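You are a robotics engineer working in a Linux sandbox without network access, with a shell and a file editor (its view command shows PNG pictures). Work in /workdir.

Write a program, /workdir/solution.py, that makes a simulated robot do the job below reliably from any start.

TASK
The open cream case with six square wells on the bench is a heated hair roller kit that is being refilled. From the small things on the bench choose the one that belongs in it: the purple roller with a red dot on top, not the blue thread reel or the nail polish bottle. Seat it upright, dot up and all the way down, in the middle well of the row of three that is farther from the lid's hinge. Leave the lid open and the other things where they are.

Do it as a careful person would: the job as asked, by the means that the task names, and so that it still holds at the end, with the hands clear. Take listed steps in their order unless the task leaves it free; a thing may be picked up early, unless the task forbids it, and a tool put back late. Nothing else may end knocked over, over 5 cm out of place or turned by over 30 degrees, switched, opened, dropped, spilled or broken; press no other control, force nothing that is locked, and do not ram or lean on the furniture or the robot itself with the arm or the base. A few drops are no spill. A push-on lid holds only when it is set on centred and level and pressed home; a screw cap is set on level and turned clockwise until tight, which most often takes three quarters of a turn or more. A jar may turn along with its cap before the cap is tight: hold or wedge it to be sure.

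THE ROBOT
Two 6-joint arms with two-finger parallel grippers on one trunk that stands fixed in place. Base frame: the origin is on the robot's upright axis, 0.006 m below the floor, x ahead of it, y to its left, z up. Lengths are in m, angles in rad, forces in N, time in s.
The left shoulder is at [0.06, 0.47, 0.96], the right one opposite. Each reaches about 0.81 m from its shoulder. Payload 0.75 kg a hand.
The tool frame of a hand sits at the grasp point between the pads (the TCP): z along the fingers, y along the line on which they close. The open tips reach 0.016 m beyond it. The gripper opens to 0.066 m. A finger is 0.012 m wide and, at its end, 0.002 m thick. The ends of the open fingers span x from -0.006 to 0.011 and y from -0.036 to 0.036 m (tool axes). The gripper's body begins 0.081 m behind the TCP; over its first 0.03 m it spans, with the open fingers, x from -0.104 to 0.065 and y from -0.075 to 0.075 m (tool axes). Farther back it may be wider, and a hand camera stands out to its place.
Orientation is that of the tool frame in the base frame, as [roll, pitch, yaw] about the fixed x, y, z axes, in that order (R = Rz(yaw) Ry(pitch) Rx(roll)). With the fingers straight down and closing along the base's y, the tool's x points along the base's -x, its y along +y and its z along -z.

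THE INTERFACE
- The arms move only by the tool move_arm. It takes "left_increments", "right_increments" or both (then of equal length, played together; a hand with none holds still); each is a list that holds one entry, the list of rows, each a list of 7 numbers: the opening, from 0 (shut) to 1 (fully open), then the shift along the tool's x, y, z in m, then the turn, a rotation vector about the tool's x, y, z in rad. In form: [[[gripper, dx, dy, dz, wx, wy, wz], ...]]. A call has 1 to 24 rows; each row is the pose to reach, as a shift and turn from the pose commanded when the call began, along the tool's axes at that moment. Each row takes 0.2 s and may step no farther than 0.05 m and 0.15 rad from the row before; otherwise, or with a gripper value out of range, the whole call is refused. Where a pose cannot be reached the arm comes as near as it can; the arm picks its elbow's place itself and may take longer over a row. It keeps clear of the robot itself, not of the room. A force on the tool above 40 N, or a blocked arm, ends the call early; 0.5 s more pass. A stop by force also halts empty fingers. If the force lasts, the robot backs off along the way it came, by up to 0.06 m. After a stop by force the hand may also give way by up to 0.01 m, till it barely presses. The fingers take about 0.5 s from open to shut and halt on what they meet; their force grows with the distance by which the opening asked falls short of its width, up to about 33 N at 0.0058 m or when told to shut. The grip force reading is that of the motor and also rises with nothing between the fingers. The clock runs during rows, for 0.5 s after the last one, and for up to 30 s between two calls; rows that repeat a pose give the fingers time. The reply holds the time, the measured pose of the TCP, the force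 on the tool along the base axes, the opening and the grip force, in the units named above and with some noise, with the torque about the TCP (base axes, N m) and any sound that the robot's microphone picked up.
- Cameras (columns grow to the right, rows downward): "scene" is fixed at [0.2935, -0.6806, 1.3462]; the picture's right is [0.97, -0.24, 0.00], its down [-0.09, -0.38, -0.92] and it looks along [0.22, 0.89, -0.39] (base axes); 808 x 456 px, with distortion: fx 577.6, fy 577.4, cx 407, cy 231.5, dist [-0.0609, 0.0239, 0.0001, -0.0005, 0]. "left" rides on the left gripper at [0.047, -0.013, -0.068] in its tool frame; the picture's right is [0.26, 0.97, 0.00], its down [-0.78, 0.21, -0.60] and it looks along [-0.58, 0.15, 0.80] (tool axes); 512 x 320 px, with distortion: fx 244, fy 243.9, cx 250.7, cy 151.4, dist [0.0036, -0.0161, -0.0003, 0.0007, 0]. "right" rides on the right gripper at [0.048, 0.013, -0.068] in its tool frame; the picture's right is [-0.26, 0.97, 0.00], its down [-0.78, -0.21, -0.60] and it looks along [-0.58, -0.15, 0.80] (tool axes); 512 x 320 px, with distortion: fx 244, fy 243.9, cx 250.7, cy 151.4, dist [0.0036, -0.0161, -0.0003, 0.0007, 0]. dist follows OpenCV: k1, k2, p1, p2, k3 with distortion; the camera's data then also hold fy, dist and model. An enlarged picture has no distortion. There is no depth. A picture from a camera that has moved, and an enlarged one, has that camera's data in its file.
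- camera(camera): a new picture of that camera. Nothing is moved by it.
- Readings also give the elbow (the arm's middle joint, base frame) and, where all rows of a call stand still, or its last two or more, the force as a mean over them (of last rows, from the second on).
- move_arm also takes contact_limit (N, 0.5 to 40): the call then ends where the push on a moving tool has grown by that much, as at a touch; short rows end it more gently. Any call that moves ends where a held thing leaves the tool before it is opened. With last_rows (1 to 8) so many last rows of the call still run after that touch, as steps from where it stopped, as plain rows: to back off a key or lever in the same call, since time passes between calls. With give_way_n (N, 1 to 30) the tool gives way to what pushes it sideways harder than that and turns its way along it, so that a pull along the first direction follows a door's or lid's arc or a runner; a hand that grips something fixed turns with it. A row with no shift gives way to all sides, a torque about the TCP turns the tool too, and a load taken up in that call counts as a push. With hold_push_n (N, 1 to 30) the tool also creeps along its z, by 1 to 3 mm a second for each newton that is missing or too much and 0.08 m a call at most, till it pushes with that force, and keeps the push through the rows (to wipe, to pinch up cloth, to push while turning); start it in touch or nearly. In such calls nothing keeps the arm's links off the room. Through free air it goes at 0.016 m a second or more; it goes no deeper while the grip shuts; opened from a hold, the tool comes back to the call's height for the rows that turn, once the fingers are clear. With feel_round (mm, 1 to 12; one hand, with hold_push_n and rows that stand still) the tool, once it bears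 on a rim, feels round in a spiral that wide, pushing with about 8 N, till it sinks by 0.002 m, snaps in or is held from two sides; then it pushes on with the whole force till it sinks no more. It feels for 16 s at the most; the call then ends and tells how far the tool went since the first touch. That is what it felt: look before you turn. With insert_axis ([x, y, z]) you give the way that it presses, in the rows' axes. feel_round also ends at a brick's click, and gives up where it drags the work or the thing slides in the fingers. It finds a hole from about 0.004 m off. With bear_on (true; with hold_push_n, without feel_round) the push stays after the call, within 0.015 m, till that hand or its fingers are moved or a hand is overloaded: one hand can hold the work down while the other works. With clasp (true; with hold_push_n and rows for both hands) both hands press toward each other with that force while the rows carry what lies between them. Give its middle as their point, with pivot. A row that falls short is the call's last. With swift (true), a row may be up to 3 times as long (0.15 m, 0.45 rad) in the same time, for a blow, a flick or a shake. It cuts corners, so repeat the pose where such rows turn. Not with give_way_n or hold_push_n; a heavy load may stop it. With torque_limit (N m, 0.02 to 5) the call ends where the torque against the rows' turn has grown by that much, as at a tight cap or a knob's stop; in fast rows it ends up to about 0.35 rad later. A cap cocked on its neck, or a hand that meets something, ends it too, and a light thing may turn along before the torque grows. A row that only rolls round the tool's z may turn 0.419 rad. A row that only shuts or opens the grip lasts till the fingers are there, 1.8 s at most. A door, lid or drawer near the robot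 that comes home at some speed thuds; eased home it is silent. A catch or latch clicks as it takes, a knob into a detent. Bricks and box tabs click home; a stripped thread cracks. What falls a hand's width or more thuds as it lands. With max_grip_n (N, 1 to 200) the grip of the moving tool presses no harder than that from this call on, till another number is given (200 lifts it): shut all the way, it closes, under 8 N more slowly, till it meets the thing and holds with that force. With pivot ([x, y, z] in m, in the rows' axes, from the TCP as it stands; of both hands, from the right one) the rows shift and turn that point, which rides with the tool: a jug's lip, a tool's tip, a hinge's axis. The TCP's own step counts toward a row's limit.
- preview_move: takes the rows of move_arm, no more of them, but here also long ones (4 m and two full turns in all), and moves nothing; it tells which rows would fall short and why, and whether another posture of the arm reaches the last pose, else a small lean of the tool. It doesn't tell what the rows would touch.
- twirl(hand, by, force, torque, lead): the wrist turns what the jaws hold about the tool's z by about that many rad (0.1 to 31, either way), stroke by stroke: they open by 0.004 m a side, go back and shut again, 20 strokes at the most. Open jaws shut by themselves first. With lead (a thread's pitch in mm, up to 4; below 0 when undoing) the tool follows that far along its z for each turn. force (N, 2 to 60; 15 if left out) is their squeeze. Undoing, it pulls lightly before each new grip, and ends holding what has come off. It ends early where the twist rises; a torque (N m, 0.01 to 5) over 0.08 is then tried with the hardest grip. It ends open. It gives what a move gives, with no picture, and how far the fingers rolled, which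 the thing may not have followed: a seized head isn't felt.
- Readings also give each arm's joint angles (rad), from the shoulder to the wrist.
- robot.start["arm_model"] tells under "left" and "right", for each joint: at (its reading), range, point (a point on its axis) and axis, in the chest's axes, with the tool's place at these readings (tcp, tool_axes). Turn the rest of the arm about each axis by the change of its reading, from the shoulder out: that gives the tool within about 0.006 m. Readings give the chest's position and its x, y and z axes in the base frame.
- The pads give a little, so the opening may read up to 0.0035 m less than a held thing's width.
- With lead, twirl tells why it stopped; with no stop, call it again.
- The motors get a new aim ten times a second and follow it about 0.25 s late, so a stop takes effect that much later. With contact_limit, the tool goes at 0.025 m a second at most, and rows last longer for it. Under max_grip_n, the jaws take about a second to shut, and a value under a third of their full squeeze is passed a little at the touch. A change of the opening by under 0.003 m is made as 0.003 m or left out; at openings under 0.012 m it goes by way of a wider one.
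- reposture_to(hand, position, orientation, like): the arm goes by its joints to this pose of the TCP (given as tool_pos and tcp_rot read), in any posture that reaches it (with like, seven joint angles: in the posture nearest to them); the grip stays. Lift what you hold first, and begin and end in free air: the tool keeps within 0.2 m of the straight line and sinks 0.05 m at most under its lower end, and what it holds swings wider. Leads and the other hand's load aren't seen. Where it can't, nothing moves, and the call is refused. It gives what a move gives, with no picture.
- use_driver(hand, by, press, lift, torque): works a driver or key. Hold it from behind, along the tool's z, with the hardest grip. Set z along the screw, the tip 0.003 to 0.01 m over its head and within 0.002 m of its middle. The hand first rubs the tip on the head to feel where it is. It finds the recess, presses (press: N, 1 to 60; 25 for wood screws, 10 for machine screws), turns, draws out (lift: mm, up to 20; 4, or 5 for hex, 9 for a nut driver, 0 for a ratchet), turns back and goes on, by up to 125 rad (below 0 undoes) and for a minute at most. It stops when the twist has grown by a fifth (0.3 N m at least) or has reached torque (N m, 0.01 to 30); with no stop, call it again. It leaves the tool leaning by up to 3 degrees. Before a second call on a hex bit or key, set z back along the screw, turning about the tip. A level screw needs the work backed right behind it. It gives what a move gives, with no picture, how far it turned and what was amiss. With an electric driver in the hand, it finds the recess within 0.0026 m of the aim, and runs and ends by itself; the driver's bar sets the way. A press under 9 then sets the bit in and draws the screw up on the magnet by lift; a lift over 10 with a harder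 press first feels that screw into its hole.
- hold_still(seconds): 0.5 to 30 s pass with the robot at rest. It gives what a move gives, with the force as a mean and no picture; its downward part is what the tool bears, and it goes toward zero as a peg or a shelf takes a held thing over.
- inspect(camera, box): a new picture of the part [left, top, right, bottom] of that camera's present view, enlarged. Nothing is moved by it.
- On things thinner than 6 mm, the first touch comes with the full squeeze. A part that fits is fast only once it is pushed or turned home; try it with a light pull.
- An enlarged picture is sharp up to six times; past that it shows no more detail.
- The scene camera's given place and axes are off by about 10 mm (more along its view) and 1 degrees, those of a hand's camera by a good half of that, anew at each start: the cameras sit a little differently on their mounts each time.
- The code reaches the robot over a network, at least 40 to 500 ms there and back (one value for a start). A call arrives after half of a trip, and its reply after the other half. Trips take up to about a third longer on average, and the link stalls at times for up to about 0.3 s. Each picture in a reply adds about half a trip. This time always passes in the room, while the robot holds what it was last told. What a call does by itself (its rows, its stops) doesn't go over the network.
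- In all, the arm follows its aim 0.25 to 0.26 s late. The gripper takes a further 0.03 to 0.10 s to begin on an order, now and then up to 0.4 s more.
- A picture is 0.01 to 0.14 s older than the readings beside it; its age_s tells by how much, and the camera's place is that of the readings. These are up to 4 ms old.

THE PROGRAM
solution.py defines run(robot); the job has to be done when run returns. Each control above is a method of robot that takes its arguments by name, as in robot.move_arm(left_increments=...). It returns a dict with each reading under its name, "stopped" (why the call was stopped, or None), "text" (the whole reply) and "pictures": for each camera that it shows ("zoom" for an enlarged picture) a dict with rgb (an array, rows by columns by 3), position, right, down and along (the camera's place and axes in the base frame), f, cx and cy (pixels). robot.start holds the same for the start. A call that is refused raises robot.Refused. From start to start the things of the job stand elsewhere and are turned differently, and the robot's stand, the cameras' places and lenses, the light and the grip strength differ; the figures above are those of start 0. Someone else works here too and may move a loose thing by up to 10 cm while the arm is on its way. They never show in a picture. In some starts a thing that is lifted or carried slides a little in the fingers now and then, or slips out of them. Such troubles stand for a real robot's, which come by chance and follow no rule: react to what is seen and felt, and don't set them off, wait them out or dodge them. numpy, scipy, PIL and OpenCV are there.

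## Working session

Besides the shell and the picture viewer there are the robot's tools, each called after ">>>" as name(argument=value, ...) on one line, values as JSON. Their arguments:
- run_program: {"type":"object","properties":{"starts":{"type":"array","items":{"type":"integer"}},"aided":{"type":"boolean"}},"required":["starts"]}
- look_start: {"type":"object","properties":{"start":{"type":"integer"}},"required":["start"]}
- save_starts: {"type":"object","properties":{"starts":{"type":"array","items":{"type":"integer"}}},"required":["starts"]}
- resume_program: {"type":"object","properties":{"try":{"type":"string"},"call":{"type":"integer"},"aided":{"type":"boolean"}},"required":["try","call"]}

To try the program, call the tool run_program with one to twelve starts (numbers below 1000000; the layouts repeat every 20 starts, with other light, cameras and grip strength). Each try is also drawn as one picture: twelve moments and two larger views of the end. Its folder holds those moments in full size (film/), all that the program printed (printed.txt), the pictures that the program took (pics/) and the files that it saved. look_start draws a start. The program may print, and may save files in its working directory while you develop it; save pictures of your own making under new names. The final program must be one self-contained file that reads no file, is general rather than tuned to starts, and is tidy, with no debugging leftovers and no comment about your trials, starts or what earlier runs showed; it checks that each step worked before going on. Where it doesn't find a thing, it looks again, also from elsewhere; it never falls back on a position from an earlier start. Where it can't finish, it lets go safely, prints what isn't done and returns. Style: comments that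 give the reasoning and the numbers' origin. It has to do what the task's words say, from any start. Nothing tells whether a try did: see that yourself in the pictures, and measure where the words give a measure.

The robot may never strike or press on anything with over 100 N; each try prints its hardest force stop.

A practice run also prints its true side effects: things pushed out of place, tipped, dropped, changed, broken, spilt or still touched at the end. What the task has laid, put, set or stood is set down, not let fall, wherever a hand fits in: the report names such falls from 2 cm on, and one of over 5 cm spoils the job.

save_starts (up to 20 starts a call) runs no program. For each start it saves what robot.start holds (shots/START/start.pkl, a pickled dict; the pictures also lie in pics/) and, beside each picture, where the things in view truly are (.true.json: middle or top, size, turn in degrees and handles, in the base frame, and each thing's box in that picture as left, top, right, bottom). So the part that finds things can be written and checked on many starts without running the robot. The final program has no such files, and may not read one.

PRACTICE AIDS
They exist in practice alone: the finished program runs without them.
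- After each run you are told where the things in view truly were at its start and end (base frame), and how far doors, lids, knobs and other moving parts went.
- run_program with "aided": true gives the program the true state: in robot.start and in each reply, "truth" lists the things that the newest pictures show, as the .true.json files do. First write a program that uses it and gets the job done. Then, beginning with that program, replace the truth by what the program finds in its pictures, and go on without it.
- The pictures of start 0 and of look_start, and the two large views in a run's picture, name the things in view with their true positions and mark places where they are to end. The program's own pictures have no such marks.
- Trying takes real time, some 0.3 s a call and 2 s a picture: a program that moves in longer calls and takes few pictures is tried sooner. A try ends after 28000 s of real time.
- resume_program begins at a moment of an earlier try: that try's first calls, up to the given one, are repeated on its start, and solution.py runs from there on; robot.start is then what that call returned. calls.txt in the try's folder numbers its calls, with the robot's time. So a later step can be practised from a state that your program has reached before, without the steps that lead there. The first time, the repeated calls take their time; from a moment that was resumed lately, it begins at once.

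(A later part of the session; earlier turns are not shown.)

```bash
cd /workdir && sed -n 1,520p solution.py
```

```text
"""Seat the purple hair roller in the front middle well of the heated roller case.

The scene camera gives the layout; the hand cameras give the fine positions. The
arms' readings are some millimetres and degrees off, so each fine move is worked
out within one picture: roller against fingertips, or roller against well. Where
the arm next to the case cannot reach the roller, the other arm first stands it
on a free spot between them.

Lengths are in m and angles in rad.
"""
from contextlib import suppress
from dataclasses import dataclass, field
from functools import lru_cache
from itertools import islice, product

import cv2
import numpy as np
from scipy.optimize import least_squares
from scipy.spatial.transform import Rotation

UP = np.array([0.0, 0.0, 1.0])
DEG = np.pi / 180

# The shapes below were measured in enlarged pictures.
# Roller frame: origin in the middle of the foot, z toward the dot.
ROLLER_HEIGHT = 0.064
ROLLER_RADIUS = 0.021       # of the two flanges
ROLLER_WAIST = 0.0187       # mean radius of the ribbed body
FLANGE = 0.004              # thickness
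DOT_RADIUS = 0.006
# Case frame: origin in the middle at the rim's height, x toward the hinge, z up.
CASE_HALF = np.array([0.070, 0.100])
CASE_HEIGHT = 0.058
RIM_WIDTH = 0.0105
RIM_ROUNDING = 0.0025
FOOT_ROUNDING = 0.008
STRIP_HALF = 0.0025         # the metal strips on the dividers, at x = 0 and y = +-STRIP_Y
STRIP_Y = 0.0297
WELL_DEPTH = 0.014
WELL = np.array([-0.031, 0.0, -WELL_DEPTH])     # floor of the middle well away from the hinge
FULL_OPENING = 0.066


class Trouble(Exception):
    """A step did not work; the text says which."""


class CaseLost(Trouble):
    """The case has to be looked for anew."""


class Blocked(Trouble):
    """An arm was stopped on its way, or has no way."""


# ---------------------------------------------------------------- geometry

def unit(v):
    return v / np.maximum(np.linalg.norm(v, axis=-1, keepdims=True), 1e-12)


def turn(rotvec):
    return cv2.Rodrigues(np.asarray(rotvec, float))[0]


def rotvec_of(rot):
    return Rotation.from_matrix(rot).as_rotvec()


def angle_between(a, b):
    return float(np.arctan2(np.linalg.norm(np.cross(a, b)), np.dot(a, b)))


def turn_onto(a, b):
    """The smallest rotation that takes direction a to direction b."""
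    return turn(unit(np.cross(a, b)) * angle_between(a, b))


def bearing(v):
    return float(np.arctan2(v[1], v[0]))


@dataclass
class Pose:
    """A frame: its origin and its axes (the columns of rot) in a parent frame."""
    pos: np.ndarray
    rot: np.ndarray

    def __call__(self, points):
        return np.asarray(points) @ self.rot.T + self.pos

    def __matmul__(self, child):
        return Pose(self(child.pos), self.rot @ child.rot)

    @property
    def z(self):
        return self.rot[:, 2]

    def inverse(self):
        return Pose(-self.pos @ self.rot, self.rot.T)

    def shifted(self, by):
        return Pose(self.pos + by, self.rot)

    def turned(self, rotvec):
        """Turned about its own axes."""
        return Pose(self.pos, self.rot @ turn(rotvec))

    def toward(self, goal, share):
        return Pose(self.pos + share * (goal.pos - self.pos),
                    turn(share * rotvec_of(goal.rot @ self.rot.T)) @ self.rot)

    def gap(self, other):
        """Distance and angle to another pose."""
        return (np.linalg.norm(other.pos - self.pos),
                np.linalg.norm(rotvec_of(other.rot @ self.rot.T)))


STILL = Pose(np.zeros(3), np.eye(3))


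def hand_rot(heading, tilt):
    """Fingers leaning from straight down toward the heading; they close along a level line."""
    return turn(heading * UP) @ turn([0.0, np.pi - tilt, 0.0])


# ---------------------------------------------------------------- pictures

def blur(image, sigma):
    return cv2.GaussianBlur(image, (0, 0), sigma)


def sample(image, pixels):
    """The image's values at an array of (column, row) positions; zero outside it."""
    grid = pixels.reshape(-1, pixels.shape[-2], 2).astype(np.float32)
    values = cv2.remap(image, np.clip(grid, -9, 9999), None, cv2.INTER_LINEAR)
    return values.reshape(pixels.shape[:-1] + image.shape[2:])


class View:
    """One picture with its lens, the camera's pose as given, and the pixels that may be used."""

    def __init__(self, picture):
        self.rgb = np.asarray(picture["rgb"], np.float32)
        self.pose = Pose(np.array(picture["position"], float),
                         turn(rotvec_of(np.array([picture[axis] for axis in ("right", "down", "along")]).T)))
        self.f = np.array([picture["f"], picture.get("fy", picture["f"])])
        self.centre = np.array([picture["cx"], picture["cy"]])
        self.dist = np.array(picture.get("dist", np.zeros(5)), float)
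        # In logarithms a contrast is the same in light and shade; the 12 calms the grain in the dark.
        self.log = np.log(blur(self.rgb, 0.8) + 12)
        self.clear = np.zeros(self.rgb.shape[:2], np.float32)
        self.clear[2:-2, 2:-2] = 1

    def project(self, points):
        """Pixels of points in the camera's frame."""
        xy = points[..., :2] / np.maximum(points[..., 2:], 1e-3)
        x, y = xy[..., 0], xy[..., 1]
        r2 = np.minimum(x * x + y * y, 2.0)     # the lens model only holds within the picture
        k1, k2, p1, p2, k3 = self.dist
        radial = 1 + r2 * (k1 + r2 * (k2 + r2 * k3))
        return np.stack([x * radial + 2 * p1 * x * y + p2 * (r2 + 2 * x * x),
                         y * radial + 2 * p2 * x * y + p1 * (r2 + 2 * y * y)], -1) * self.f + self.centre

    def ray(self, pixel):
        """The direction of a pixel in the camera's frame."""
        xy = (np.asarray(pixel) - self.centre) / self.f
        for _ in range(4):
            xy = xy + (pixel - self.project(np.r_[xy, 1])) / self.f
        return unit(np.r_[xy, 1])

    def covered_by(self, pose, solids):
        """Mask of the pixels that a thing's convex parts cover."""
        mask = np.zeros(self.clear.shape, np.uint8)
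        for points in solids:
            pixels = np.clip(self.project(pose(points)), -9999, 9999).round().astype(np.int32)
            cv2.fillConvexPoly(mask, cv2.convexHull(pixels), 1)
        return mask

    def hide(self, pose, solids):
        """Leave a thing, with a margin for blur, out of what is looked for from now on."""
        margin = cv2.getStructuringElement(cv2.MORPH_ELLIPSE, (9, 9))
        self.clear = self.clear * (1 - cv2.dilate(self.covered_by(pose, solids), margin))

    def edge_pixels(self, points, outward):
        """Pixels of edge points, and unit steps across the edges there."""
        pixels = self.project(points)
        # The edge runs square to the line of sight and to its outward direction.
        along = unit(self.project(points + 1e-4 * unit(np.cross(points, outward))) - pixels)
        return pixels, np.stack([along[..., 1], -along[..., 0]], -1)


def edge_points(start, end, count, outward, eye):
    """Points spread over a straight edge, each with the way across it as seen from `eye`."""
    start, end = np.array(start, float), np.array(end, float)
    points = start + (np.arange(count)[:, None] + 0.5) / count * (end - start)
    across = unit(np.cross(end - start, start - eye))
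    return np.hstack([points, np.tile(across * np.sign(across @ outward), (count, 1))])


@dataclass
class Fit:
    pose: Pose      # in the camera's frame
    share: float    # of the outline in view that lies on edges in the picture
    seen: float     # share of the outline that is in view

    def merit(self):
        return self.share * self.seen ** 0.3


def fit_outline(view, shape, pose, slack, reaches, expected=None):
    """Pull a shape's outline onto the edges in a picture.

    Each round looks for the strongest edge within `reach` pixels across the outline and
    moves the shape by robust least squares. `slack` (shift, turn) is how far the pose
    may well be from the `expected` one; it settles what the picture leaves open.
    """
    expected = expected or pose
    stiffness = np.diag(np.repeat(1 / np.square(slack), 3))
    for reach in reaches:
        outline = shape.outline(pose.inverse().pos)
        points = pose(outline[:, :3])
        pixels, across = view.edge_pixels(points, outline[:, 3:6] @ pose.rot.T)
        steps = np.arange(-reach - 1, reach + 1.1, 0.5)
        lines = pixels + steps[:, None, None] * across
        usable = (sample(shape.clear, lines) > 0.99).T
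        strength = shape.strength(lines - across, lines + across, outline).T * usable
        peak = 2 + np.argmax((strength * np.exp(-0.5 * (steps / (0.7 * reach)) ** 2))[:, 2:-2], axis=1)
        before, best, after = (strength[np.arange(len(peak)), peak + k] for k in (-2, 0, 2))
        bend = np.maximum(2 * best - before - after, 1e-6)
        miss = steps[peak] + np.clip(0.5 * (after - before) / bend, -1, 1)
        weight = np.clip(best - 0.5, 0, 1) * (best >= 0.95 * np.maximum(before, after))

        middle = pose(shape.MIDDLE)
        pull = np.c_[across, -np.sum(across * points[:, :2], axis=1) / points[:, 2]] * view.f[0] / points[:, 2:]
        jacobian = np.hstack([pull, np.cross(points - middle, pull)])
        strayed = np.r_[middle - expected(shape.MIDDLE), rotvec_of(pose.rot @ expected.rot.T)]
        change = np.zeros(6)
        for spread in np.linspace(reach, 0.25 * reach + 0.4, 5):
            trust = weight / (1 + ((miss - jacobian @ change) / spread) ** 2) ** 2
            # Neighbouring edge points err together, so each counts as good to 2 pixels only.
            weighted = jacobian.T * trust / 4
            change = np.linalg.solve(weighted @ jacobian + stiffness, weighted @ miss - stiffness @ strayed)
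        rot = turn(change[3:]) @ pose.rot
        pose = Pose(middle + change[:3] - rot @ shape.MIDDLE, rot)
    in_view = usable[:, len(steps) // 2]
    on_edge = weight * (np.abs(miss - jacobian @ change) < 0.5 * reach + 0.5)
    return Fit(pose, on_edge[in_view].sum() / max(in_view.sum(), 1), in_view.mean())


def best_shifts(view, shape, pose, span, step, count):
    """Of all shifts of a pose on a grid, the few distinct ones whose outline meets most edges."""
    ticks = np.arange(-span, span + step / 2, step)
    shifts = np.stack(np.meshgrid(ticks, ticks, ticks), -1).reshape(-1, 3)
    shifts = shifts[np.linalg.norm(shifts, axis=1) <= 1.1 * span].astype(np.float32)
    outline = shape.outline(pose.inverse().pos)[::2]
    points = pose(outline[:, :3])
    _, across = view.edge_pixels(points, outline[:, 3:6] @ pose.rot.T)
    # An edge may lie half a grid step off, so the two probes stand that far to each side.
    probe = across * np.maximum(0.6 * step * view.f[0] / points[:, 2:], 1)
    pixels = view.project(points.astype(np.float32) + shifts[:, None])
    usable = np.minimum(sample(shape.clear, pixels - probe), sample(shape.clear, pixels + probe)) > 0.99
    strength = shape.strength(pixels - probe, pixels + probe, outline)
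    score = np.where(usable, strength / (strength + 3), 0.25).mean(axis=1)
    poses = []
    for _ in range(count):
        shift = shifts[np.argmax(score)]
        score[np.linalg.norm(shifts - shift, axis=1) < 2.5 * step] = -1
        poses.append(pose.shifted(shift))
    return poses


class Fingers:
    """The black fingers as their own hand's camera sees them, in the tool frame."""

    MIDDLE = np.array([0.0, 0.0, 0.016])
    # A finger's outline, with y counted from its pad: knuckle and tip on the camera's side,
    # then tip and knuckle on the far side.
    CORNERS = np.array([[0.0193, 0.0169, -0.0250], [0.0106, 0.0004, 0.0160],
                        [0.0007, 0.0000, 0.0151], [-0.0128, 0.0034, -0.0250]])

    def __init__(self, view, opening):
        self.corners = self.CORNERS + [0, opening / 2, 0]
        self.clear = view.clear
        self.grey = blur(view.rgb.mean(axis=2), 0.8)

    def outline(self, eye):
        edges = []
        for sign in (1, -1):
            a, b, c, d = self.corners * [1, sign, 1]
            edges += [edge_points(b, b + 0.7 * (a - b), 24, (0, sign, 1), eye),
                      edge_points(b, c, 10, (0, 0, 1), eye),
                      edge_points(c, c + 0.9 * (d - c), 24, (-1, -sign, 0), eye)]
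        return np.vstack(edges)

    def strength(self, inside, outside, outline):
        """Edges count from dark to light, and the more the blacker the dark side is."""
        dark = sample(self.grey, inside)
        deep = sample(self.grey, inside + 3 * unit(inside - outside))
        return np.maximum(sample(self.grey, outside) - dark, 0) / (3 + (deep / 12) ** 2)

    def solids(self):
        """Convex parts that hold each finger, out to its thick base."""
        a, b, c, d = self.corners
        base = [(x, y, z) for x in (-0.027, 0.027) for y in (d[1], a[1] + 0.002) for z in (-0.033, -0.05)]
        blade = np.array([a, b, c, d, (a[0], d[1], a[2]), (d[0], a[1], d[2]), (b[0], c[1], b[2])])
        return [part * [1, sign, 1] for part in (blade, np.vstack([base, blade[[0, 3, 4, 5]]])) for sign in (1, -1)]


def find_tool(view, tool, opening):
    """Fit of the tool in a hand camera's frame. The camera may sit 25 mm off its given place."""
    fingers = Fingers(view, opening)
    fits = [fit_outline(view, fingers, start, (0.02, 1 * DEG), (10, 6, 4, 2, 2))
            for start in best_shifts(view, fingers, tool, 0.027, 0.003, 2)]
    return max(fits, key=lambda fit: fit.share)


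class Case:
    """The edges of the cream case that stand out in a picture, in the case frame."""

    MIDDLE = np.zeros(3)

    def __init__(self, view):
        self.log, self.clear = view.log, view.clear

    @staticmethod
    def outline(eye):
        """The last column tells the kind of edge: 0 outer contour, 1 the rim's inner edge, 2 strip."""
        def edge(kind, middle, half, outward, rounding=0.0):
            points = edge_points(middle - half, middle + half, int(np.linalg.norm(half) / 0.003), outward, eye)
            points[:, :3] += rounding * points[:, 3:]
            return np.c_[points, np.full(len(points), kind)]

        edges = []
        for axis in (0, 1):
            length = np.eye(3)[1 - axis] * (CASE_HALF[1 - axis] - RIM_WIDTH)
            for out in (np.eye(3)[axis], -np.eye(3)[axis]):
                wall, inner = CASE_HALF[axis] * out, (CASE_HALF[axis] - RIM_WIDTH) * out
                if (eye - wall) @ out > 0:      # a wall that is seen ends at its foot, the others at the rim
                    foot = wall - CASE_HEIGHT * UP + FOOT_ROUNDING * (UP - out)
                    edges.append(edge(0, foot, length, out - UP, FOOT_ROUNDING))
                else:
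                    edges.append(edge(0, wall - RIM_ROUNDING * (out + UP), length, out + UP, RIM_ROUNDING))
                if (eye - inner) @ out > 0:
                    edges.append(edge(1, inner + RIM_ROUNDING * (out - UP), length, UP - out, RIM_ROUNDING))
                else:                           # light turns to shade just below the rounding
                    edges.append(edge(1, inner - 0.004 * UP, length, -out))
                for strip in ((0,), (-STRIP_Y, STRIP_Y))[axis]:
                    edges.append(edge(2, (strip + STRIP_HALF) * out, length, out))
        return np.vstack(edges)

    def strength(self, inside, outside, outline):
        """Cream is bluer than wood and the rim lighter than the wells; the strips are bluer still, dark or glinting."""
        red, green, blue = np.moveaxis(sample(self.log, inside) - sample(self.log, outside), -1, 0)
        kinds = [1.5 * blue - 0.7 * red, green,
                 np.minimum(np.abs(red) - 0.3 * red, 0.05 + 5 * (blue - red)) + 1.5 * (blue - red)]
        return np.maximum(np.choose(outline[:, 6].astype(int), kinds), 0) / 0.06

    def lid_shade(self, view, pose):
        """How dark the picture is where the smoky lid would stand."""
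        pixels = view.project(pose([(CASE_HALF[0], y, z) for y in np.linspace(-0.08, 0.08, 9)
                                    for z in (0.02, 0.035, 0.05)]))
        return -np.average(sample(self.log, pixels).mean(axis=1), weights=sample(self.clear, pixels) + 1e-6)


def fit_case(view, expected, slack):
    """Fit of the case near the pose expected in the camera's frame; `slack` as in fit_outline."""
    def likelihood(fit):
        return fit.merit() - 0.01 * np.sum(np.square(np.divide(fit.pose.gap(expected), slack)))

    def best_of(poses):
        return max((fit_outline(view, case, pose, slack, (10, 8, 6, 4, 3, 2, 2), expected) for pose in poses),
                   key=likelihood)

    case = Case(view)
    starts = [expected] + best_shifts(view, case, expected, 2 * slack[0], slack[0] / 4, 4)
    fit = best_of(starts + [starts[1].turned(sign * slack[1] * axis) for axis in np.eye(3) for sign in (1, -1)])
    for _ in range(2):      # a strip's one edge may have been taken for its other
        fit = best_of(fit.pose @ STILL.shifted(2 * STRIP_HALF * np.array([x, y, 0]))
                      for x, y in product((0, 1, -1), repeat=2))
    return fit


def search_case(view):
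    """Fit of the case anywhere in a picture.

    The picture is laid flat at each likely height and matched with the pattern of the
    light rim and the dark strips in each direction; the best matches are then fitted.
    """
    def detail(image):
        return blur(image, 0.8) - blur(image, 3)

    cell = 0.004
    offsets = np.stack(np.meshgrid(*[np.arange(-125, 126) * cell] * 2, 0), -1)[:, :, 0]
    patterns = {}
    for yaw in np.arange(0, 180, 6) * DEG:
        x, y, _ = np.moveaxis(np.abs(offsets[90:-90, 90:-90] @ turn(yaw * UP)), -1, 0)
        inset = np.minimum(CASE_HALF[0] - x, CASE_HALF[1] - y)
        shade = (inset > RIM_WIDTH) * (1 + (np.minimum(x, np.abs(y - STRIP_Y)) < 1.5 * cell))
        patterns[yaw] = detail(np.dstack([-shade, inset > 0]).astype(np.float32))
    red, _, blue = np.moveaxis(view.log, -1, 0)
    matches = []
    for drop in np.geomspace(0.14, 0.45, 20):
        places = view.pose.pos - drop * UP + offsets
        pixels = view.project(view.pose.inverse()(places))
        usable = cv2.erode(sample(view.clear, pixels), np.ones((7, 7)))
        flat = [np.tanh(detail(sample(image, pixels)) / 0.06) * usable for image in (red, blue - red)]
        for yaw, pattern in patterns.items():
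            scores = sum(cv2.filter2D(flat[k], -1, pattern[..., k]) for k in (0, 1))
            _, score, _, (column, row) = cv2.minMaxLoc(scores)
            matches.append((score, view.pose.inverse() @ Pose(places[row, column], turn(yaw * UP))))
    matches.sort(key=lambda match: -match[0])

    def best_of(poses):
        return max((fit_outline(view, case, pose, (0.04, 6 * DEG), (8, 6, 5, 4, 3, 2, 2)) for pose in poses),
                   key=Fit.merit)

    case = Case(view)
    fit = best_of(pose for _, pose in matches[:20])
    for _ in range(2):      # a fit may have caught the wrong edges: try it tipped, nearer or farther, and one well on
        pose = fit.pose
        fit = best_of([pose] + [other for sign in (1, -1) for other in (
            *(pose.turned(sign * 6 * DEG * axis) for axis in np.eye(3)),
            *(pose.shifted(sign * share * pose.pos) for share in (0.06, 0.14)),
            *(pose.shifted(sign * by * pose.rot[:, axis]) for axis in (0, 1) for by in (0.015, 2 * STRIP_Y)))])
    fit.pose = max((fit.pose, fit.pose.turned(np.pi * UP)),
                   key=lambda pose: case.lid_shade(view, pose))
    return fit


def circle(radius, z, count):
    angles = np.arange(count) * 2 * np.pi / count
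    return np.c_[radius * np.cos(angles), radius * np.sin(angles), np.full(count, z)]


class Roller:
    """The purple roller's silhouette, in the roller frame."""

    MIDDLE = ROLLER_HEIGHT / 2 * UP
    # Radius, lower end and upper end of its three cylinders.
    PARTS = [(ROLLER_RADIUS, 0, FLANGE), (ROLLER_WAIST, FLANGE, ROLLER_HEIGHT - FLANGE),
             (ROLLER_RADIUS, ROLLER_HEIGHT - FLANGE, ROLLER_HEIGHT)]
    SOLIDS = [np.vstack([circle(radius, z, 24) for z in ends]) for radius, *ends in PARTS]

    def __init__(self, view):
        self.clear = view.clear
        self.green = blur(view.rgb[..., 1], 0.8)
        self.magenta = view.log @ np.float32([1, -2, 1])

    @classmethod
    def placed(cls, middle, axis):
        """The pose of a roller with this middle and this direction from foot to dot."""
        rot = turn(bearing(axis) * UP) @ turn([0.0, angle_between(UP, axis), 0.0])
        return Pose(middle - rot @ cls.MIDDLE, rot)

    @classmethod
    def lowest(cls, pose):
        return pose(np.vstack(cls.SOLIDS))[:, 2].min()

    def outline(self, eye):
        """Of the flanges' circles and the parts' flanks, the points that have nothing behind or before them."""
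        flank = np.arccos(min(ROLLER_WAIST / np.linalg.norm(eye[:2]), 1))
        edges = []
        for radius, low, high in self.PARTS:
            for angle in bearing(eye) + np.array([flank, -flank]):
                out = np.array([np.cos(angle), np.sin(angle), 0])
                edges.append(edge_points(radius * out + low * UP, radius * out + high * UP,
                                         round((high - low) / 0.002), out, eye))
        rims = np.vstack([circle(radius, z, 60) for radius, *ends in self.PARTS[::2] for z in ends])
        across = unit(np.cross(np.cross(UP, rims), rims - eye))
        edges = np.vstack(edges + [np.c_[rims, across], np.c_[rims, -across]])
        rays = edges[:, :3] + 2e-4 * edges[:, 3:] - eye
        nearest = -rays[:, :2] @ eye[:2] / np.sum(rays[:, :2] ** 2, axis=1)
        free = np.ones(len(edges), bool)
        for radius, *ends in self.PARTS:
            first, last = np.sort((np.array(ends)[:, None] - eye[2]) / (rays[:, 2] + 1e-12), axis=0)
            free &= np.linalg.norm(eye[:2] + np.clip(nearest, first, last)[:, None] * rays[:, :2], axis=1) > radius
        return edges[free] if free.any() else edges     # a stray fit may have the eye inside

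    def strength(self, inside, outside, outline):
        """Edges count where only the inside is magenta: from dark to light, or by hue alone against a shadow."""
        deeper = 2 * unit(inside - outside)
        within, beyond = sample(self.magenta, inside + deeper), sample(self.magenta, outside - deeper)
        purple = np.clip(np.minimum(within, 0.25 - beyond) / 0.15, 0, 1)
        lighter, purpler = (sample(image, outside) - sample(image, inside) for image in (self.green, self.magenta))
        return purple * np.maximum(lighter / 5, -5 * purpler).clip(0)


def fit_roller(view, expected, slack, span=0.0):
    """Fit of the roller near the pose expected in the camera's frame, searching `span` around it."""
    roller = Roller(view)
    # The ribs make the flanks wavy by nearly a millimetre, so the reach stays above that.
    pixels_per_mm = view.f[0] / 1000 / max(expected(roller.MIDDLE)[2], 0.05)
    reaches = np.maximum(np.array([12, 9, 6, 4, 3, 2, 1.5, 1.5]) * pixels_per_mm, 2).round()
    starts = [expected] + (best_shifts(view, roller, expected, span, span / 6, 2) if span else [])
    fits = [fit_outline(view, roller, start, slack, reaches) for start in starts]
    for fit in fits:    # a good outline must be filled with purple as well
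        inside = view.covered_by(fit.pose, roller.SOLIDS) * view.clear > 0
        fit.share *= np.sum(roller.magenta[inside] > 0) / max(inside.sum(), 1)
    return max(fits, key=Fit.merit)


def dot_sense(view, pose):
    """How well the picture bears out the roller's sense: 1 yes, -1 reversed, 0 if no end shows well."""
    eye = pose.inverse().pos
    top = eye[2] > ROLLER_HEIGHT / 2
    dot, ring = (view.project(pose(circle(radius, top * ROLLER_HEIGHT, 12)))
                 for radius in (DOT_RADIUS / 3, 2.3 * DOT_RADIUS))
    if abs(unit(eye - Roller.MIDDLE)[2]) < 0.45 or sample(view.clear, dot).min() < 0.99:
        return 0
    red, green, _ = np.median(sample(view.log, dot), axis=0) - np.median(sample(view.log, ring), axis=0)
    # The dot has nearly twice the face's red and half its green. An end that is neither dotted nor plain is hidden.
    dotted, plain = red > max(green, 0) + 0.25, max(abs(red), abs(green)) < 0.15
    return (int(dotted) - int(plain)) * (1 if top else -1)


def search_roller(view, middle):
    """Fit of a roller, standing or lying, seen roughly toward a point over the bench; None if there is none."""
    to_camera = view.pose.pos - middle
    on_case = middle + (CASE_HEIGHT - WELL_DEPTH / 2) / to_camera[2] * to_camera
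```

```bash
cd /workdir && sed -n 520,1030p solution.py
```

```text
    on_case = middle + (CASE_HEIGHT - WELL_DEPTH / 2) / to_camera[2] * to_camera
    fits = [fit_roller(view, view.pose.inverse() @ Roller.placed(place, axis), (0.05, 20 * DEG), 0.03)
            for place in (middle, on_case) for axis in (UP, *circle(1, 0, 12)[:6])]
    fit = max(fits, key=Fit.merit)
    return fit if fit.share > 0.55 and fit.seen > 0.7 else None


def spot_things(view, case):
    """The small things in a picture, by colour and size: name -> (place on the bench, wholly in view)."""
    red, green, blue = np.moveaxis(blur(view.log, 1), -1, 0)
    red, blue = red - green, blue - green
    # Wood, cream and the fingers all have red + blue below zero, whatever the light.
    tints = {"roller": (blue > 0.05) & (red > 0.1) & (red < 0.62),
             "reel": (blue > 0.1) & (blue > red + 0.1),
             "bottle": (blue > -0.05) & (red > 0.62)}
    coloured = ((red + blue > 0.25) | tints["reel"]) & (view.clear > 0)
    _, labels, stats, centres = cv2.connectedComponentsWithStats(coloured.astype(np.uint8))
    fringe = cv2.erode(view.clear, np.ones((7, 7))) == 0
    bench = case.pos[2] - CASE_HEIGHT
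    sightings = []
    for k in np.flatnonzero(stats[:, cv2.CC_STAT_AREA] >= 12)[1:]:
        ray = view.ray(centres[k])
        way = view.pose.rot @ ray
        distance = (bench + 0.022 - view.pose.pos[2]) / min(way[2], -1e-3)
        patch = labels == k
        pixel_area = (1000 * distance / view.f[0]) ** 2 * ray[2] ** 3
        total = pixel_area * patch.sum()
        area = {name: pixel_area * tint[patch].sum() for name, tint in tints.items()}
        # In square millimetres the roller shows 1400 to 3000, the reel's thread and the polish under 800.
        if area["roller"] < 600 and area["reel"] > max(35, 0.2 * total):
            name = "reel"
        else:
            name = "roller" if area["roller"] > min(250, 0.5 * total) else "bottle"
        # What shows of a thing lies before or behind its axis.
        place = view.pose.pos + distance * way - 0.022 * UP + {
            "roller": -0.011, "reel": 0.015, "bottle": 0.007}[name] * unit(way * [1, 1, 0])
        if area[name] < 35 or total > (9000 if name == "roller" else 1000) or np.linalg.norm(place - case.pos) > 0.55:
            continue
        # Things on the bench have warm, light colours round them; those in the room behind it mostly not.
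        around = (cv2.dilate(patch.astype(np.uint8), np.ones((19, 19))) > patch) & (view.clear > 0)
        warm, light = np.median((red - blue)[around]), np.median(green[around]) - np.median(green[patch])
        if name == "roller" or (warm > 0.2 and light > 0.3):
            sightings.append((area[name], name, place, not fringe[patch].any()))
    return {name: (place, whole) for _, name, place, whole in sorted(sightings, key=lambda seen: seen[0])}


# ---------------------------------------------------------------- arms

ARM_LENGTH = 0.606      # from shoulder to wrist, by the arm model
# The straighter the arm is, the larger a force its friction feigns; at the second
# figure that alone comes to 35 of the 40 N that stop it.
EASY_STRETCH, MAX_STRETCH = 0.555, 0.586
# With the hand in line with the forearm two joints share an axis, and the arm stalls.
LEAST_BEND = 0.16


class Arm:
    """One arm: its kinematics, its last readings, and moves that allow for joint friction."""

    # A joint rests this far behind its command, on the side that it came from (from the
    # readings after reversals). At the shoulder that makes 30 mm of dead travel at the tool.
    LAG = np.array([0.0026, 0.022, 0.009, 0.002, 0.004, 0.003])

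    def __init__(self, robot, side):
        self.robot, self.side = robot, side
        model = robot.start["arm_model"][side]
        chest = Pose(np.array(robot.start["chest position"]), np.array(robot.start["chest axes"]).T)
        self.real = [j for j, axis in enumerate(model["axis"]) if np.any(axis)]
        self.zero = np.array(model["at"])[self.real]
        self.limits = np.array(model["range"])[self.real]
        self.points = chest(np.array(model["point"])[self.real])
        self.axes = unit(np.array(model["axis"])[self.real] @ chest.rot.T)
        self.tool = chest @ Pose(np.array(model["tcp"]), turn(rotvec_of(np.array(model["tool_axes"]).T)))
        self.shoulder = self.points[1]
        self.offsets = np.zeros(6)      # true joint angles less their readings, as the pictures show them
        self.hand_length = np.linalg.norm(self.tool.pos - self.points[4])
        self.asked_opening = FULL_OPENING
        self.read(robot.start)
        self.aim = self.joints + self.LAG * [0, 1, 0, 0, 0, 0]      # the joints' command
        self.mount = Fit(STILL, 0.0, 0.0)   # the tool in its camera's frame
        self.view_of(robot.start["pictures"][side])

    @property
    def camera(self):
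        return self.pose @ self.mount.pose.inverse()

    def view_of(self, picture):
        """A picture of the hand's camera, placed by way of the fingers in it and with them masked."""
        view = View(picture)
        if self.mount.share < 0.9 and self.opening > FULL_OPENING - 0.002:
            given = view.pose.inverse() @ self.reading
            self.mount = max(self.mount, find_tool(view, given, self.opening), key=Fit.merit)
        view.pose = self.camera
        view.hide(self.mount.pose, Fingers(view, self.opening).solids())
        return view

    def look(self):
        return self.view_of(self.robot.camera(camera=self.side)["pictures"][self.side])

    def calibrate(self, offsets):
        change, self.offsets = offsets - self.offsets, offsets
        self.joints, self.aim = self.joints + change, self.aim + change
        self.pose = self.tool_at(self.joints)

    def read(self, reply):
        self.reading = Pose(np.array(reply[self.side + "_tool_pos"]),
                            Rotation.from_euler("xyz", reply[self.side + "_tcp_rot"]).as_matrix())
        # The pose is read more finely than the joints, so they are derived from it.
        self.joints = self.solve(self.reading, np.array(reply[self.side + "_joint angles"])[self.real]) + self.offsets
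        self.pose = self.tool_at(self.joints)
        self.opening = reply[self.side + "_opening"]

    def tool_at(self, joints):
        return self.forward(joints)[0]

    def forward(self, joints):
        """The tool's pose and Jacobian at these joint angles."""
        link, axes, points = STILL, [], []
        for angle, point, axis in zip(joints - self.zero, self.points, self.axes):
            rot = turn(angle * axis)
            axes.append(link.rot @ axis)
            points.append(link(point))
            link = link @ Pose(point - rot @ point, rot)
        tool = link @ self.tool
        return tool, np.hstack([np.cross(axes, tool.pos - points), axes]).T

    def solve(self, goal, joints):
        """Joint angles near the given ones that bring the tool to the goal, or close to it."""
        for _ in range(30):
            tool, jacobian = self.forward(joints)
            error = np.r_[goal.pos - tool.pos, rotvec_of(goal.rot @ tool.rot.T)]
            if np.abs(error).max() < 2e-5:
                break
            step = np.linalg.solve(jacobian.T @ jacobian + 1e-5 * np.eye(6), jacobian.T @ error)
            joints = joints + step * min(1.0, 0.3 / np.abs(step).max())
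        return joints

    def to_wrist(self, pose):
        """From the shoulder to the wrist, with the tool at this pose."""
        return pose.pos - self.hand_length * pose.z - self.shoulder

    def stretch(self, pose):
        return np.linalg.norm(self.to_wrist(pose))

    def bend(self, pose):
        """How far the hand is read to point down from the forearm, which is as long as the upper arm."""
        wrist = self.to_wrist(pose)
        sideways = unit(np.cross(UP, wrist))
        forearm = turn(np.arccos(min(np.linalg.norm(wrist) / ARM_LENGTH, 1)) * sideways) @ unit(wrist)
        return np.arctan2(np.cross(sideways, forearm) @ pose.z, forearm @ pose.z) - self.offsets[4]

    def within_reach(self, pose):
        """The pose, tipped down if the wrist would be too straight and drawn in if the arm would be."""
        for _ in range(4):
            inward = unit((self.shoulder - pose.pos) * [1, 1, 0])
            pose = Pose(pose.pos + max(self.stretch(pose) - MAX_STRETCH, 0) * inward,
                        turn(0.6 * max(LEAST_BEND - self.bend(pose), 0) * np.cross(inward, UP)) @ pose.rot)
        return pose

    def can_roll_to(self, pose):
        """Whether the joints stay in range as the hand turns from pointing down to this pose."""
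        start = Pose(pose.pos - self.hand_length * (pose.z + UP), hand_rot(self.heading_to(pose.pos), 0.0))
        if start.gap(pose)[1] < 100 * DEG:
            return True
        joints = self.zero
        for share in np.linspace(0, 1, 7):
            rot = start.toward(pose, share).rot
            joints = self.solve(Pose(pose.pos + self.hand_length * (rot[:, 2] - pose.z), rot), joints)
        low, high = self.limits.T + self.offsets
        return bool(np.all((joints > low + 0.15) & (joints < high - 0.15)))

    def heading_to(self, point):
        return bearing(point - self.shoulder)

    def roll(self, pose):
        """How far the hand is turned about its fingers from closing square to the arm's plane."""
        plain = turn_onto(-UP, pose.z) @ hand_rot(self.heading_to(pose.pos), 0.0)
        return rotvec_of(plain.T @ pose.rot)[2]

    def line(self, start, end, step):
        """Poses on the way to `end`. A wide roll is halved first, as its shorter way may cross the wrist's stop."""
        if abs(self.roll(end) - self.roll(start)) > 120 * DEG:
            middle = Pose((start.pos + end.pos) / 2, turn_onto(start.z, start.z + end.z) @ start.rot)
            middle = middle.turned(((self.roll(start) + self.roll(end)) / 2 - self.roll(middle)) * UP)
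            return self.line(start, middle, step) + self.line(middle, end, step)
        distance, angle = start.gap(end)
        count = int(max(distance / step, angle / (4 * step))) + 1
        return [start.toward(end, (k + 1) / count) for k in range(count)]

    def send(self, steps):
        """Play poses given in the frame of the present command."""
        rows = [[self.asked_opening / FULL_OPENING, *map(float, step.pos), *map(float, rotvec_of(step.rot))]
                for step in steps]
        reply = self.robot.move_arm(**{self.side + "_increments": [rows]})
        self.read(reply)
        if reply["stopped"]:
            self.aim = self.joints      # a stop makes the measured pose the commanded one
            if "left the tool" in reply["stopped"]:
                raise Trouble("the roller slipped out of the fingers")
            raise Blocked(f"the {self.side} arm {reply['stopped']}")

    def holds(self):
        """Shut on the roller, the opening reads 39 to 42 mm."""
        return self.asked_opening == 0 and 0.033 < self.opening < 0.047

    def grip(self, opening):
        self.asked_opening = opening
        self.send([STILL])

    def lag(self, pose, sense):
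        """The joints' lag when moving in this sense. Lifting, the shoulder's grows with its lever."""
        lag = np.sign(sense) * self.LAG
        lag[1] -= (sense[1] < 0) * 0.08 * (self.stretch(pose) - 0.55)
        return lag

    def move(self, *goals, step=0.025):
        """Go straight from goal to goal, `step` a row, leading each joint by its lag."""
        path = [self.pose]
        for goal in goals:
            path += self.line(path[-1], goal, step)
        path.insert(-1, path[-2].toward(path[-1], 0.7))     # ease in, so that the arm does not swing on

        joints, run = self.joints, np.zeros(6)
        lag = np.clip(self.aim - joints, -self.LAG - 0.02, self.LAG + 0.02)     # more than LAG while it presses
        aims = [joints + lag]
        for pose in map(self.within_reach, path[1:]):
            change = self.solve(pose, joints) - joints
            joints = joints + change
            run = np.where(run * change < 0, 0.0, run) + change     # travel since the last reversal
            lag = np.where(np.abs(run) > 0.001, self.lag(pose, run), lag)
            # Taking up the lag may make a row longer than the 0.05 m and 0.15 rad allowed.
            distance, angle = self.tool_at(aims[-1]).gap(self.tool_at(joints + lag))
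            count = int(max(distance / 0.042, angle / 0.135)) + 1
            aims += list(np.linspace(aims[-1], joints + lag, count + 1)[1:])

        commands = [self.tool_at(aim - self.offsets) for aim in aims]
        for first in range(0, len(commands) - 1, 24):
            origin = commands[first].inverse()
            batch = commands[first + 1:first + 25]
            self.send([origin @ command for command in batch])
            if self.reading.gap(batch[-1])[0] > 0.05:      # twice what the lag can come to
                self.aim = self.joints
                raise Blocked(f"the {self.side} arm fell short")
        # Rows count from a command that is never told. Where a joint has run, its lag is a second clue to it.
        self.aim = aims[-1] + 0.5 * (np.abs(run) > 0.004) * np.clip(self.joints + lag - aims[-1], -0.01, 0.01)


# ---------------------------------------------------------------- planning

PAD = np.array([0.002, 0.0, 0.006])     # middle of the pads in the tool frame
TIP = np.array([0.004, 0.0, 0.016])     # and of the shut fingers' end
APPROACH = 0.06     # a grasp starts this far back along the fingers: the tips are then above the roller
CLEAR = 0.11        # and this far back they are above all small things


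@lru_cache
def hand_points(side, opening):
    """Points on the hand's parts in the tool frame, by the gripper's given sizes and its pictures."""
    def block(front, back):
        """A block from one rectangle (x0, x1, y0, y1, z) to another."""
        points = []
        for x0, x1, y0, y1, z in np.linspace(front, back, int(abs(front[4] - back[4]) / 0.012) + 2):
            points += [(x, y, z) for x in np.linspace(x0, x1, int((x1 - x0) / 0.02) + 2)
                       for y in np.linspace(y0, y1, int((y1 - y0) / 0.02) + 2)]
        return np.array(points)

    y = opening / 2
    knuckle = (-0.026, 0.026, y + 0.003, y + 0.026, -0.038)
    finger = np.vstack([block((-0.003, 0.011, y, y + 0.003, 0.016), knuckle),
                        block(knuckle, (-0.020, 0.020, y + 0.003, y + 0.026, -0.068))])
    rail = block((-0.020, 0.020, -0.075, 0.075, -0.068), (-0.028, 0.028, -0.075, 0.075, -0.090))
    camera = block((0.042, 0.064, 0.003, 0.026, -0.066), (0.042, 0.064, 0.003, 0.026, -0.089))
    bracket = block((-0.110, -0.070, -0.022, 0.022, -0.081), (-0.118, -0.070, -0.022, 0.022, -0.115))
    wrist = block((-0.025, 0.025, -0.025, 0.025, -0.150), (-0.030, 0.030, -0.030, 0.030, -0.160))
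    mirror = np.array([1, -1, 1])
    return np.vstack([finger, finger * mirror, rail, camera * mirror if side == "left" else camera,
                      bracket, wrist])


def box_distance(points, low, high):
    """Distance of points from a box, negative inside."""
    beyond = np.maximum(np.subtract(low, points), np.subtract(points, high))
    return np.linalg.norm(np.maximum(beyond, 0), axis=-1) + np.minimum(beyond.max(axis=-1), 0)


@dataclass
class Layout:
    """What stands on the bench: the case, and the feet of the other small things by name."""
    case: Pose
    others: dict
    failed_grasps: list = field(default_factory=list)
    blocked_grasps: list = field(default_factory=list)

    # Radius and height of the upright cylinders that make up each small thing, as measured in pictures.
    SHAPES = {"reel": [(0.015, 0.040)], "bottle": [(0.018, 0.034), (0.008, 0.066)]}

    @property
    def bench(self):
        return self.case.pos[2] - CASE_HEIGHT

    def gaps(self, points):
        """How near any of the points comes to each thing on the bench."""
        local = self.case.inverse()(points)
        x, y = CASE_HALF
        gaps = {"case": box_distance(local, (-x - 0.01, -y, -CASE_HEIGHT), (x, y, 0)).min(),    # with its switch
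                # The lid is as deep as the case and stands open by about 90 to 100 degrees.
                "lid": box_distance(local, (x - 0.01, -y, -0.02), (x + 0.1, y, 0.15)).min(),
                # The bench to the left of the case belongs to the tall shoe polisher.
                "polisher": box_distance(local, (0.02 - x, y + 0.075, -CASE_HEIGHT), (1, 1, 0.18)).min()}
        for name, foot in self.others.items():
            around = np.c_[np.linalg.norm(points[:, :2] - foot[:2], axis=1), points[:, 2] - self.bench]
            gaps[name] = min(box_distance(around, (-1, -1), shape).min() for shape in self.SHAPES[name])
        return gaps

    def clearance(self, points):
        """How near any of the points comes to anything. The bench may be grazed, so its gap counts for more."""
        return min(4 * (points[:, 2].min() - self.bench + 0.004), *self.gaps(points).values())


def backed_off(pose, distance):
    """The pose drawn back and up, steeply enough that a flat hand rises too."""
    return pose.shifted(distance * unit(0.3 * UP - pose.z))


def upright(foot):
    return STILL.shifted(foot)


def stands(roller):
    return angle_between(roller.z, UP) < 10 * DEG


def lies(roller):
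    return abs(roller.z[2]) < np.sin(5 * DEG)


def easy_pose(arm, toward, reach, height):
    """The hand pointing down, in its arm's plane, `reach` from the shoulder toward a point."""
    heading = arm.heading_to(toward)
    place = arm.shoulder[:2] + reach * np.array([np.cos(heading), np.sin(heading)])
    return Pose(np.r_[place, height], hand_rot(heading, 12 * DEG))


def viewing_pose(arm, layout, target, distance, swing):
    """A pose at least `distance` short of the target that shows it just beyond the fingertips.

    Near and steep views come first. The hand stays above the small things and below
    whatever hangs over the bench.
    """
    points = hand_points(arm.side, FULL_OPENING)
    sight = arm.mount.pose.inverse().z
    for back, tilt in sorted(product(range(12), range(1, 8)), key=sum):
        rot = hand_rot(arm.heading_to(target) + swing, tilt * 5 * DEG)
        pose = Pose(target - (distance + 0.03 * back) * rot @ sight, rot)
        if (arm.stretch(pose) < EASY_STRETCH and 0.12 < pose.pos[2] - layout.bench < 0.215
                and layout.clearance(pose(points)) > 0.04):
            return pose
    return None


@dataclass
class Grasp:
    """A hand's pose round the roller, and what it costs. Costs are squares of how far from ideal it is."""
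    pose: Pose
    opening: float  # of the fingers on their way in and out
    cost: float

    def count_like(self, poses, distance, angle):
        return sum(np.all(np.less(self.pose.gap(pose), (distance, angle))) for pose in poses)


def grasps(roller, heading, tilt, height, cost=0.0):
    """Wide and narrow grasps `height` above the roller's foot; heading and tilt count in its frame."""
    rot = hand_rot(heading, tilt)
    # A lying roller is taken 5 mm below its axis, where the tips nearly touch the bench, to leave it room to slide.
    pose = (roller @ Pose(height * UP - rot @ PAD, rot)).shifted(-0.005 * lies(roller) * UP)
    return [Grasp(pose, FULL_OPENING, cost), Grasp(pose, 0.056, cost + 0.7), Grasp(pose, 0.050, cost + 5)]


def posture_cost(arm, pose):
    """Best is a hand that points down and outward, unrolled, in the plane of a bent arm."""
    heading = arm.heading_to(pose.pos)
    outward, sideways = np.array([[np.cos(heading), np.sin(heading), 0], [-np.sin(heading), np.cos(heading), 0]])
    if pose.z[2] > -0.2 or pose.z @ outward < -0.4:
        return np.inf
    stretch = arm.stretch(pose.shifted(0.025 * UP))
    if stretch > MAX_STRETCH or (bend := arm.bend(pose)) < 0:
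        return np.inf
    return ((pose.z @ sideways / 0.3) ** 2 + 1.5 * (1 - pose.rot[:, 1] @ sideways)
            + (max(stretch - EASY_STRETCH, 0) / 0.012) ** 2 + (max(LEAST_BEND + 0.05 - bend, 0) / 0.05) ** 2)


def clearance_cost(arm, layout, grasp):
    """Grows as the hand, on its way in, comes within 25 mm of anything; under 4 mm is a last resort."""
    points = hand_points(arm.side, grasp.opening)
    gap = layout.clearance(np.vstack([backed_off(grasp.pose, back)(points) for back in (0, 0.02, 0.04, 0.07, CLEAR)]))
    return np.inf if gap < 0 else (max(0.025 - gap, 0) / 0.007) ** 2 + 100 * (gap < 0.004)


def best_grasp(arm, layout, options):
    """The cheapest of these grasps for this arm; its cost is infinite if none will do."""
    for grasp in options:
        grasp.cost += posture_cost(arm, grasp.pose)
    best = Grasp(STILL, FULL_OPENING, np.inf)
    for grasp in sorted(options, key=lambda option: option.cost):
        if grasp.cost >= best.cost:
            break
        grasp.cost += clearance_cost(arm, layout, grasp)
        # A grasp may fail once by chance; from the second time on, others are preferred.
        grasp.cost += 10 * max(grasp.count_like(layout.failed_grasps, 0.02, 15 * DEG) - 1, 0)
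        grasp.cost += 100 * grasp.count_like(layout.blocked_grasps, 0.05, 30 * DEG)
        if grasp.cost < best.cost and arm.can_roll_to(grasp.pose):
            best = grasp
    return best


# Choices with their costs. Tilted by about 30 degrees, the hand's camera sees the well past
# the roller. Much less brings the hand to the open lid, much more takes the case out of view.
SEATING_TILTS = {25: 0.0, 30: 0.0, 35: 0.0, 40: 0.3, 45: 1.2, 50: 4.0}
# Higher leaves less room to slide; the low ones are for getting it out of a corner.
GRIP_HEIGHTS = {0.038: 0.0, 0.046: 0.7, 0.054: 4.0, 0.028: 4.0, 0.018: 6.0, 0.008: 10.0}


def hold_cost(degrees, height):
    return ((abs(degrees) - 30) / 20) ** 2 + GRIP_HEIGHTS[height]


def overflight_cost(layout, start, end):
    """Grows as a roller carried from start to end passes over things that it could drop on."""
    track = np.linspace(start, end, 20)
    track[:, 2] = layout.bench + 0.035
    return sum((6 if name in layout.others else 3) * np.clip(1 - gap / 0.035, 0, 1)
               for name, gap in layout.gaps(track).items())


def free_spots(seater, layout, roller):
    """Free places on the bench, each with the cost of going on from there to the well.

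    The bench top is convex, so any place between things that stand on it is on it too.
    """
    middle = roller(Roller.MIDDLE)
    corners = layout.case([(sx * CASE_HALF[0], sy * CASE_HALF[1], 0) for sx in (-1, 1) for sy in (-1, 1)])
    known = np.vstack([corners, middle, *layout.others.values()])[:, :2]
    hull = cv2.convexHull(known.astype(np.float32))
    spots = []
    for x, y in product(*(np.arange(min(values), max(values), 0.018) for values in known.T)):
        spot = np.array([x, y, layout.bench])
        room = layout.clearance(np.array([spot + 0.05 * UP])) - ROLLER_RADIUS
        if cv2.pointPolygonTest(hull, (x, y), True) > -0.01 and room > 0.02:
            heading = seater.heading_to(spot)
            options = [grasp for swing, tilt, height in product((-20, 0, 20), SEATING_TILTS, (0.038, 0.046))
                       for grasp in grasps(upright(spot), heading + swing * DEG, tilt * DEG, height,
                                           hold_cost(tilt, height) + SEATING_TILTS[tilt])]
            onward = min(best_grasp(seater, layout, options).cost, 25)
            legs = [(middle, spot), (spot, layout.case(WELL))]
            way = sum(overflight_cost(layout, *leg) + np.linalg.norm(leg[1] - leg[0]) / 0.05 for leg in legs)
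            # Turning the roller over takes room for the whole hand, and it may rock or roll when let go.
            crowding = 0 if stands(roller) else (max(0.055 - room, 0) / 0.005) ** 2
            spots.append((spot, onward + way + crowding))
    return spots


@dataclass
class Transfer:
    """One trip of the roller in one hand: into the well, or else to a better place on the bench."""
    arm: Arm
    take: Grasp
    put: Grasp
    seats: bool

    @property
    def cost(self):
        return self.take.cost + self.put.cost


def bench_grasps(arm, spots, tilt, height, leans):
    """Ways to put down a roller held like this, leaning by any of these angles."""
    options = []
    for (spot, cost), lean, swing in product(spots, leans, np.arange(-180, 180, 20) * DEG):
        if np.sin(tilt - lean) * np.cos(swing) < -0.4:
            continue
        rot = turn((arm.heading_to(spot) + swing) * UP) @ turn([0.0, lean, 0.0])
        middle = spot + (ROLLER_HEIGHT / 2 * np.cos(lean) + ROLLER_RADIUS * abs(np.sin(lean))) * UP
        if abs(lean) > 45 * DEG:    # laid with its foot away from the shoulder, it is easiest to stand up next
            cost += 60 + 25 * np.sign(lean) * np.cos(swing)
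        options += grasps(Pose(middle - rot @ Roller.MIDDLE, rot), 0.0, tilt, height, cost + 3 + 3 * (lean != 0))
    return options


def plan_transfer(arm, seater, layout, roller, spots):
    """This arm's cheapest next step with the roller, or None.

    A roller that does not stand is stood up. It tips only beyond 33 degrees, so it may be
    let go leaning by 15. If even that is out of reach, it is laid down the other way round.
    """
    takes = []
    for degrees in range(10, 76, 5) if stands(roller) else range(-140, 141, 10):
        for height in GRIP_HEIGHTS:
            options = [grasp for heading in np.arange(0, 360, 10) * DEG
                       for grasp in grasps(roller, heading, degrees * DEG, height, hold_cost(degrees, height))]
            takes.append((best_grasp(arm, layout, options), degrees, height))

    well = layout.case(WELL)
    best, least = None, np.inf
    for take, degrees, height in sorted(takes, key=lambda entry: entry[0].cost):
        tilt = degrees * DEG
        ways = []
        if arm is seater and degrees in SEATING_TILTS:
            ways.append((True, grasps(upright(well), arm.heading_to(well), tilt, height, SEATING_TILTS[degrees])))
        leans = np.sign(tilt) * np.array([0] if stands(roller) else [0, 15, 90]) * DEG
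        promising = [(spot, cost) for spot, cost in spots if take.cost + cost + 3 < least]
```

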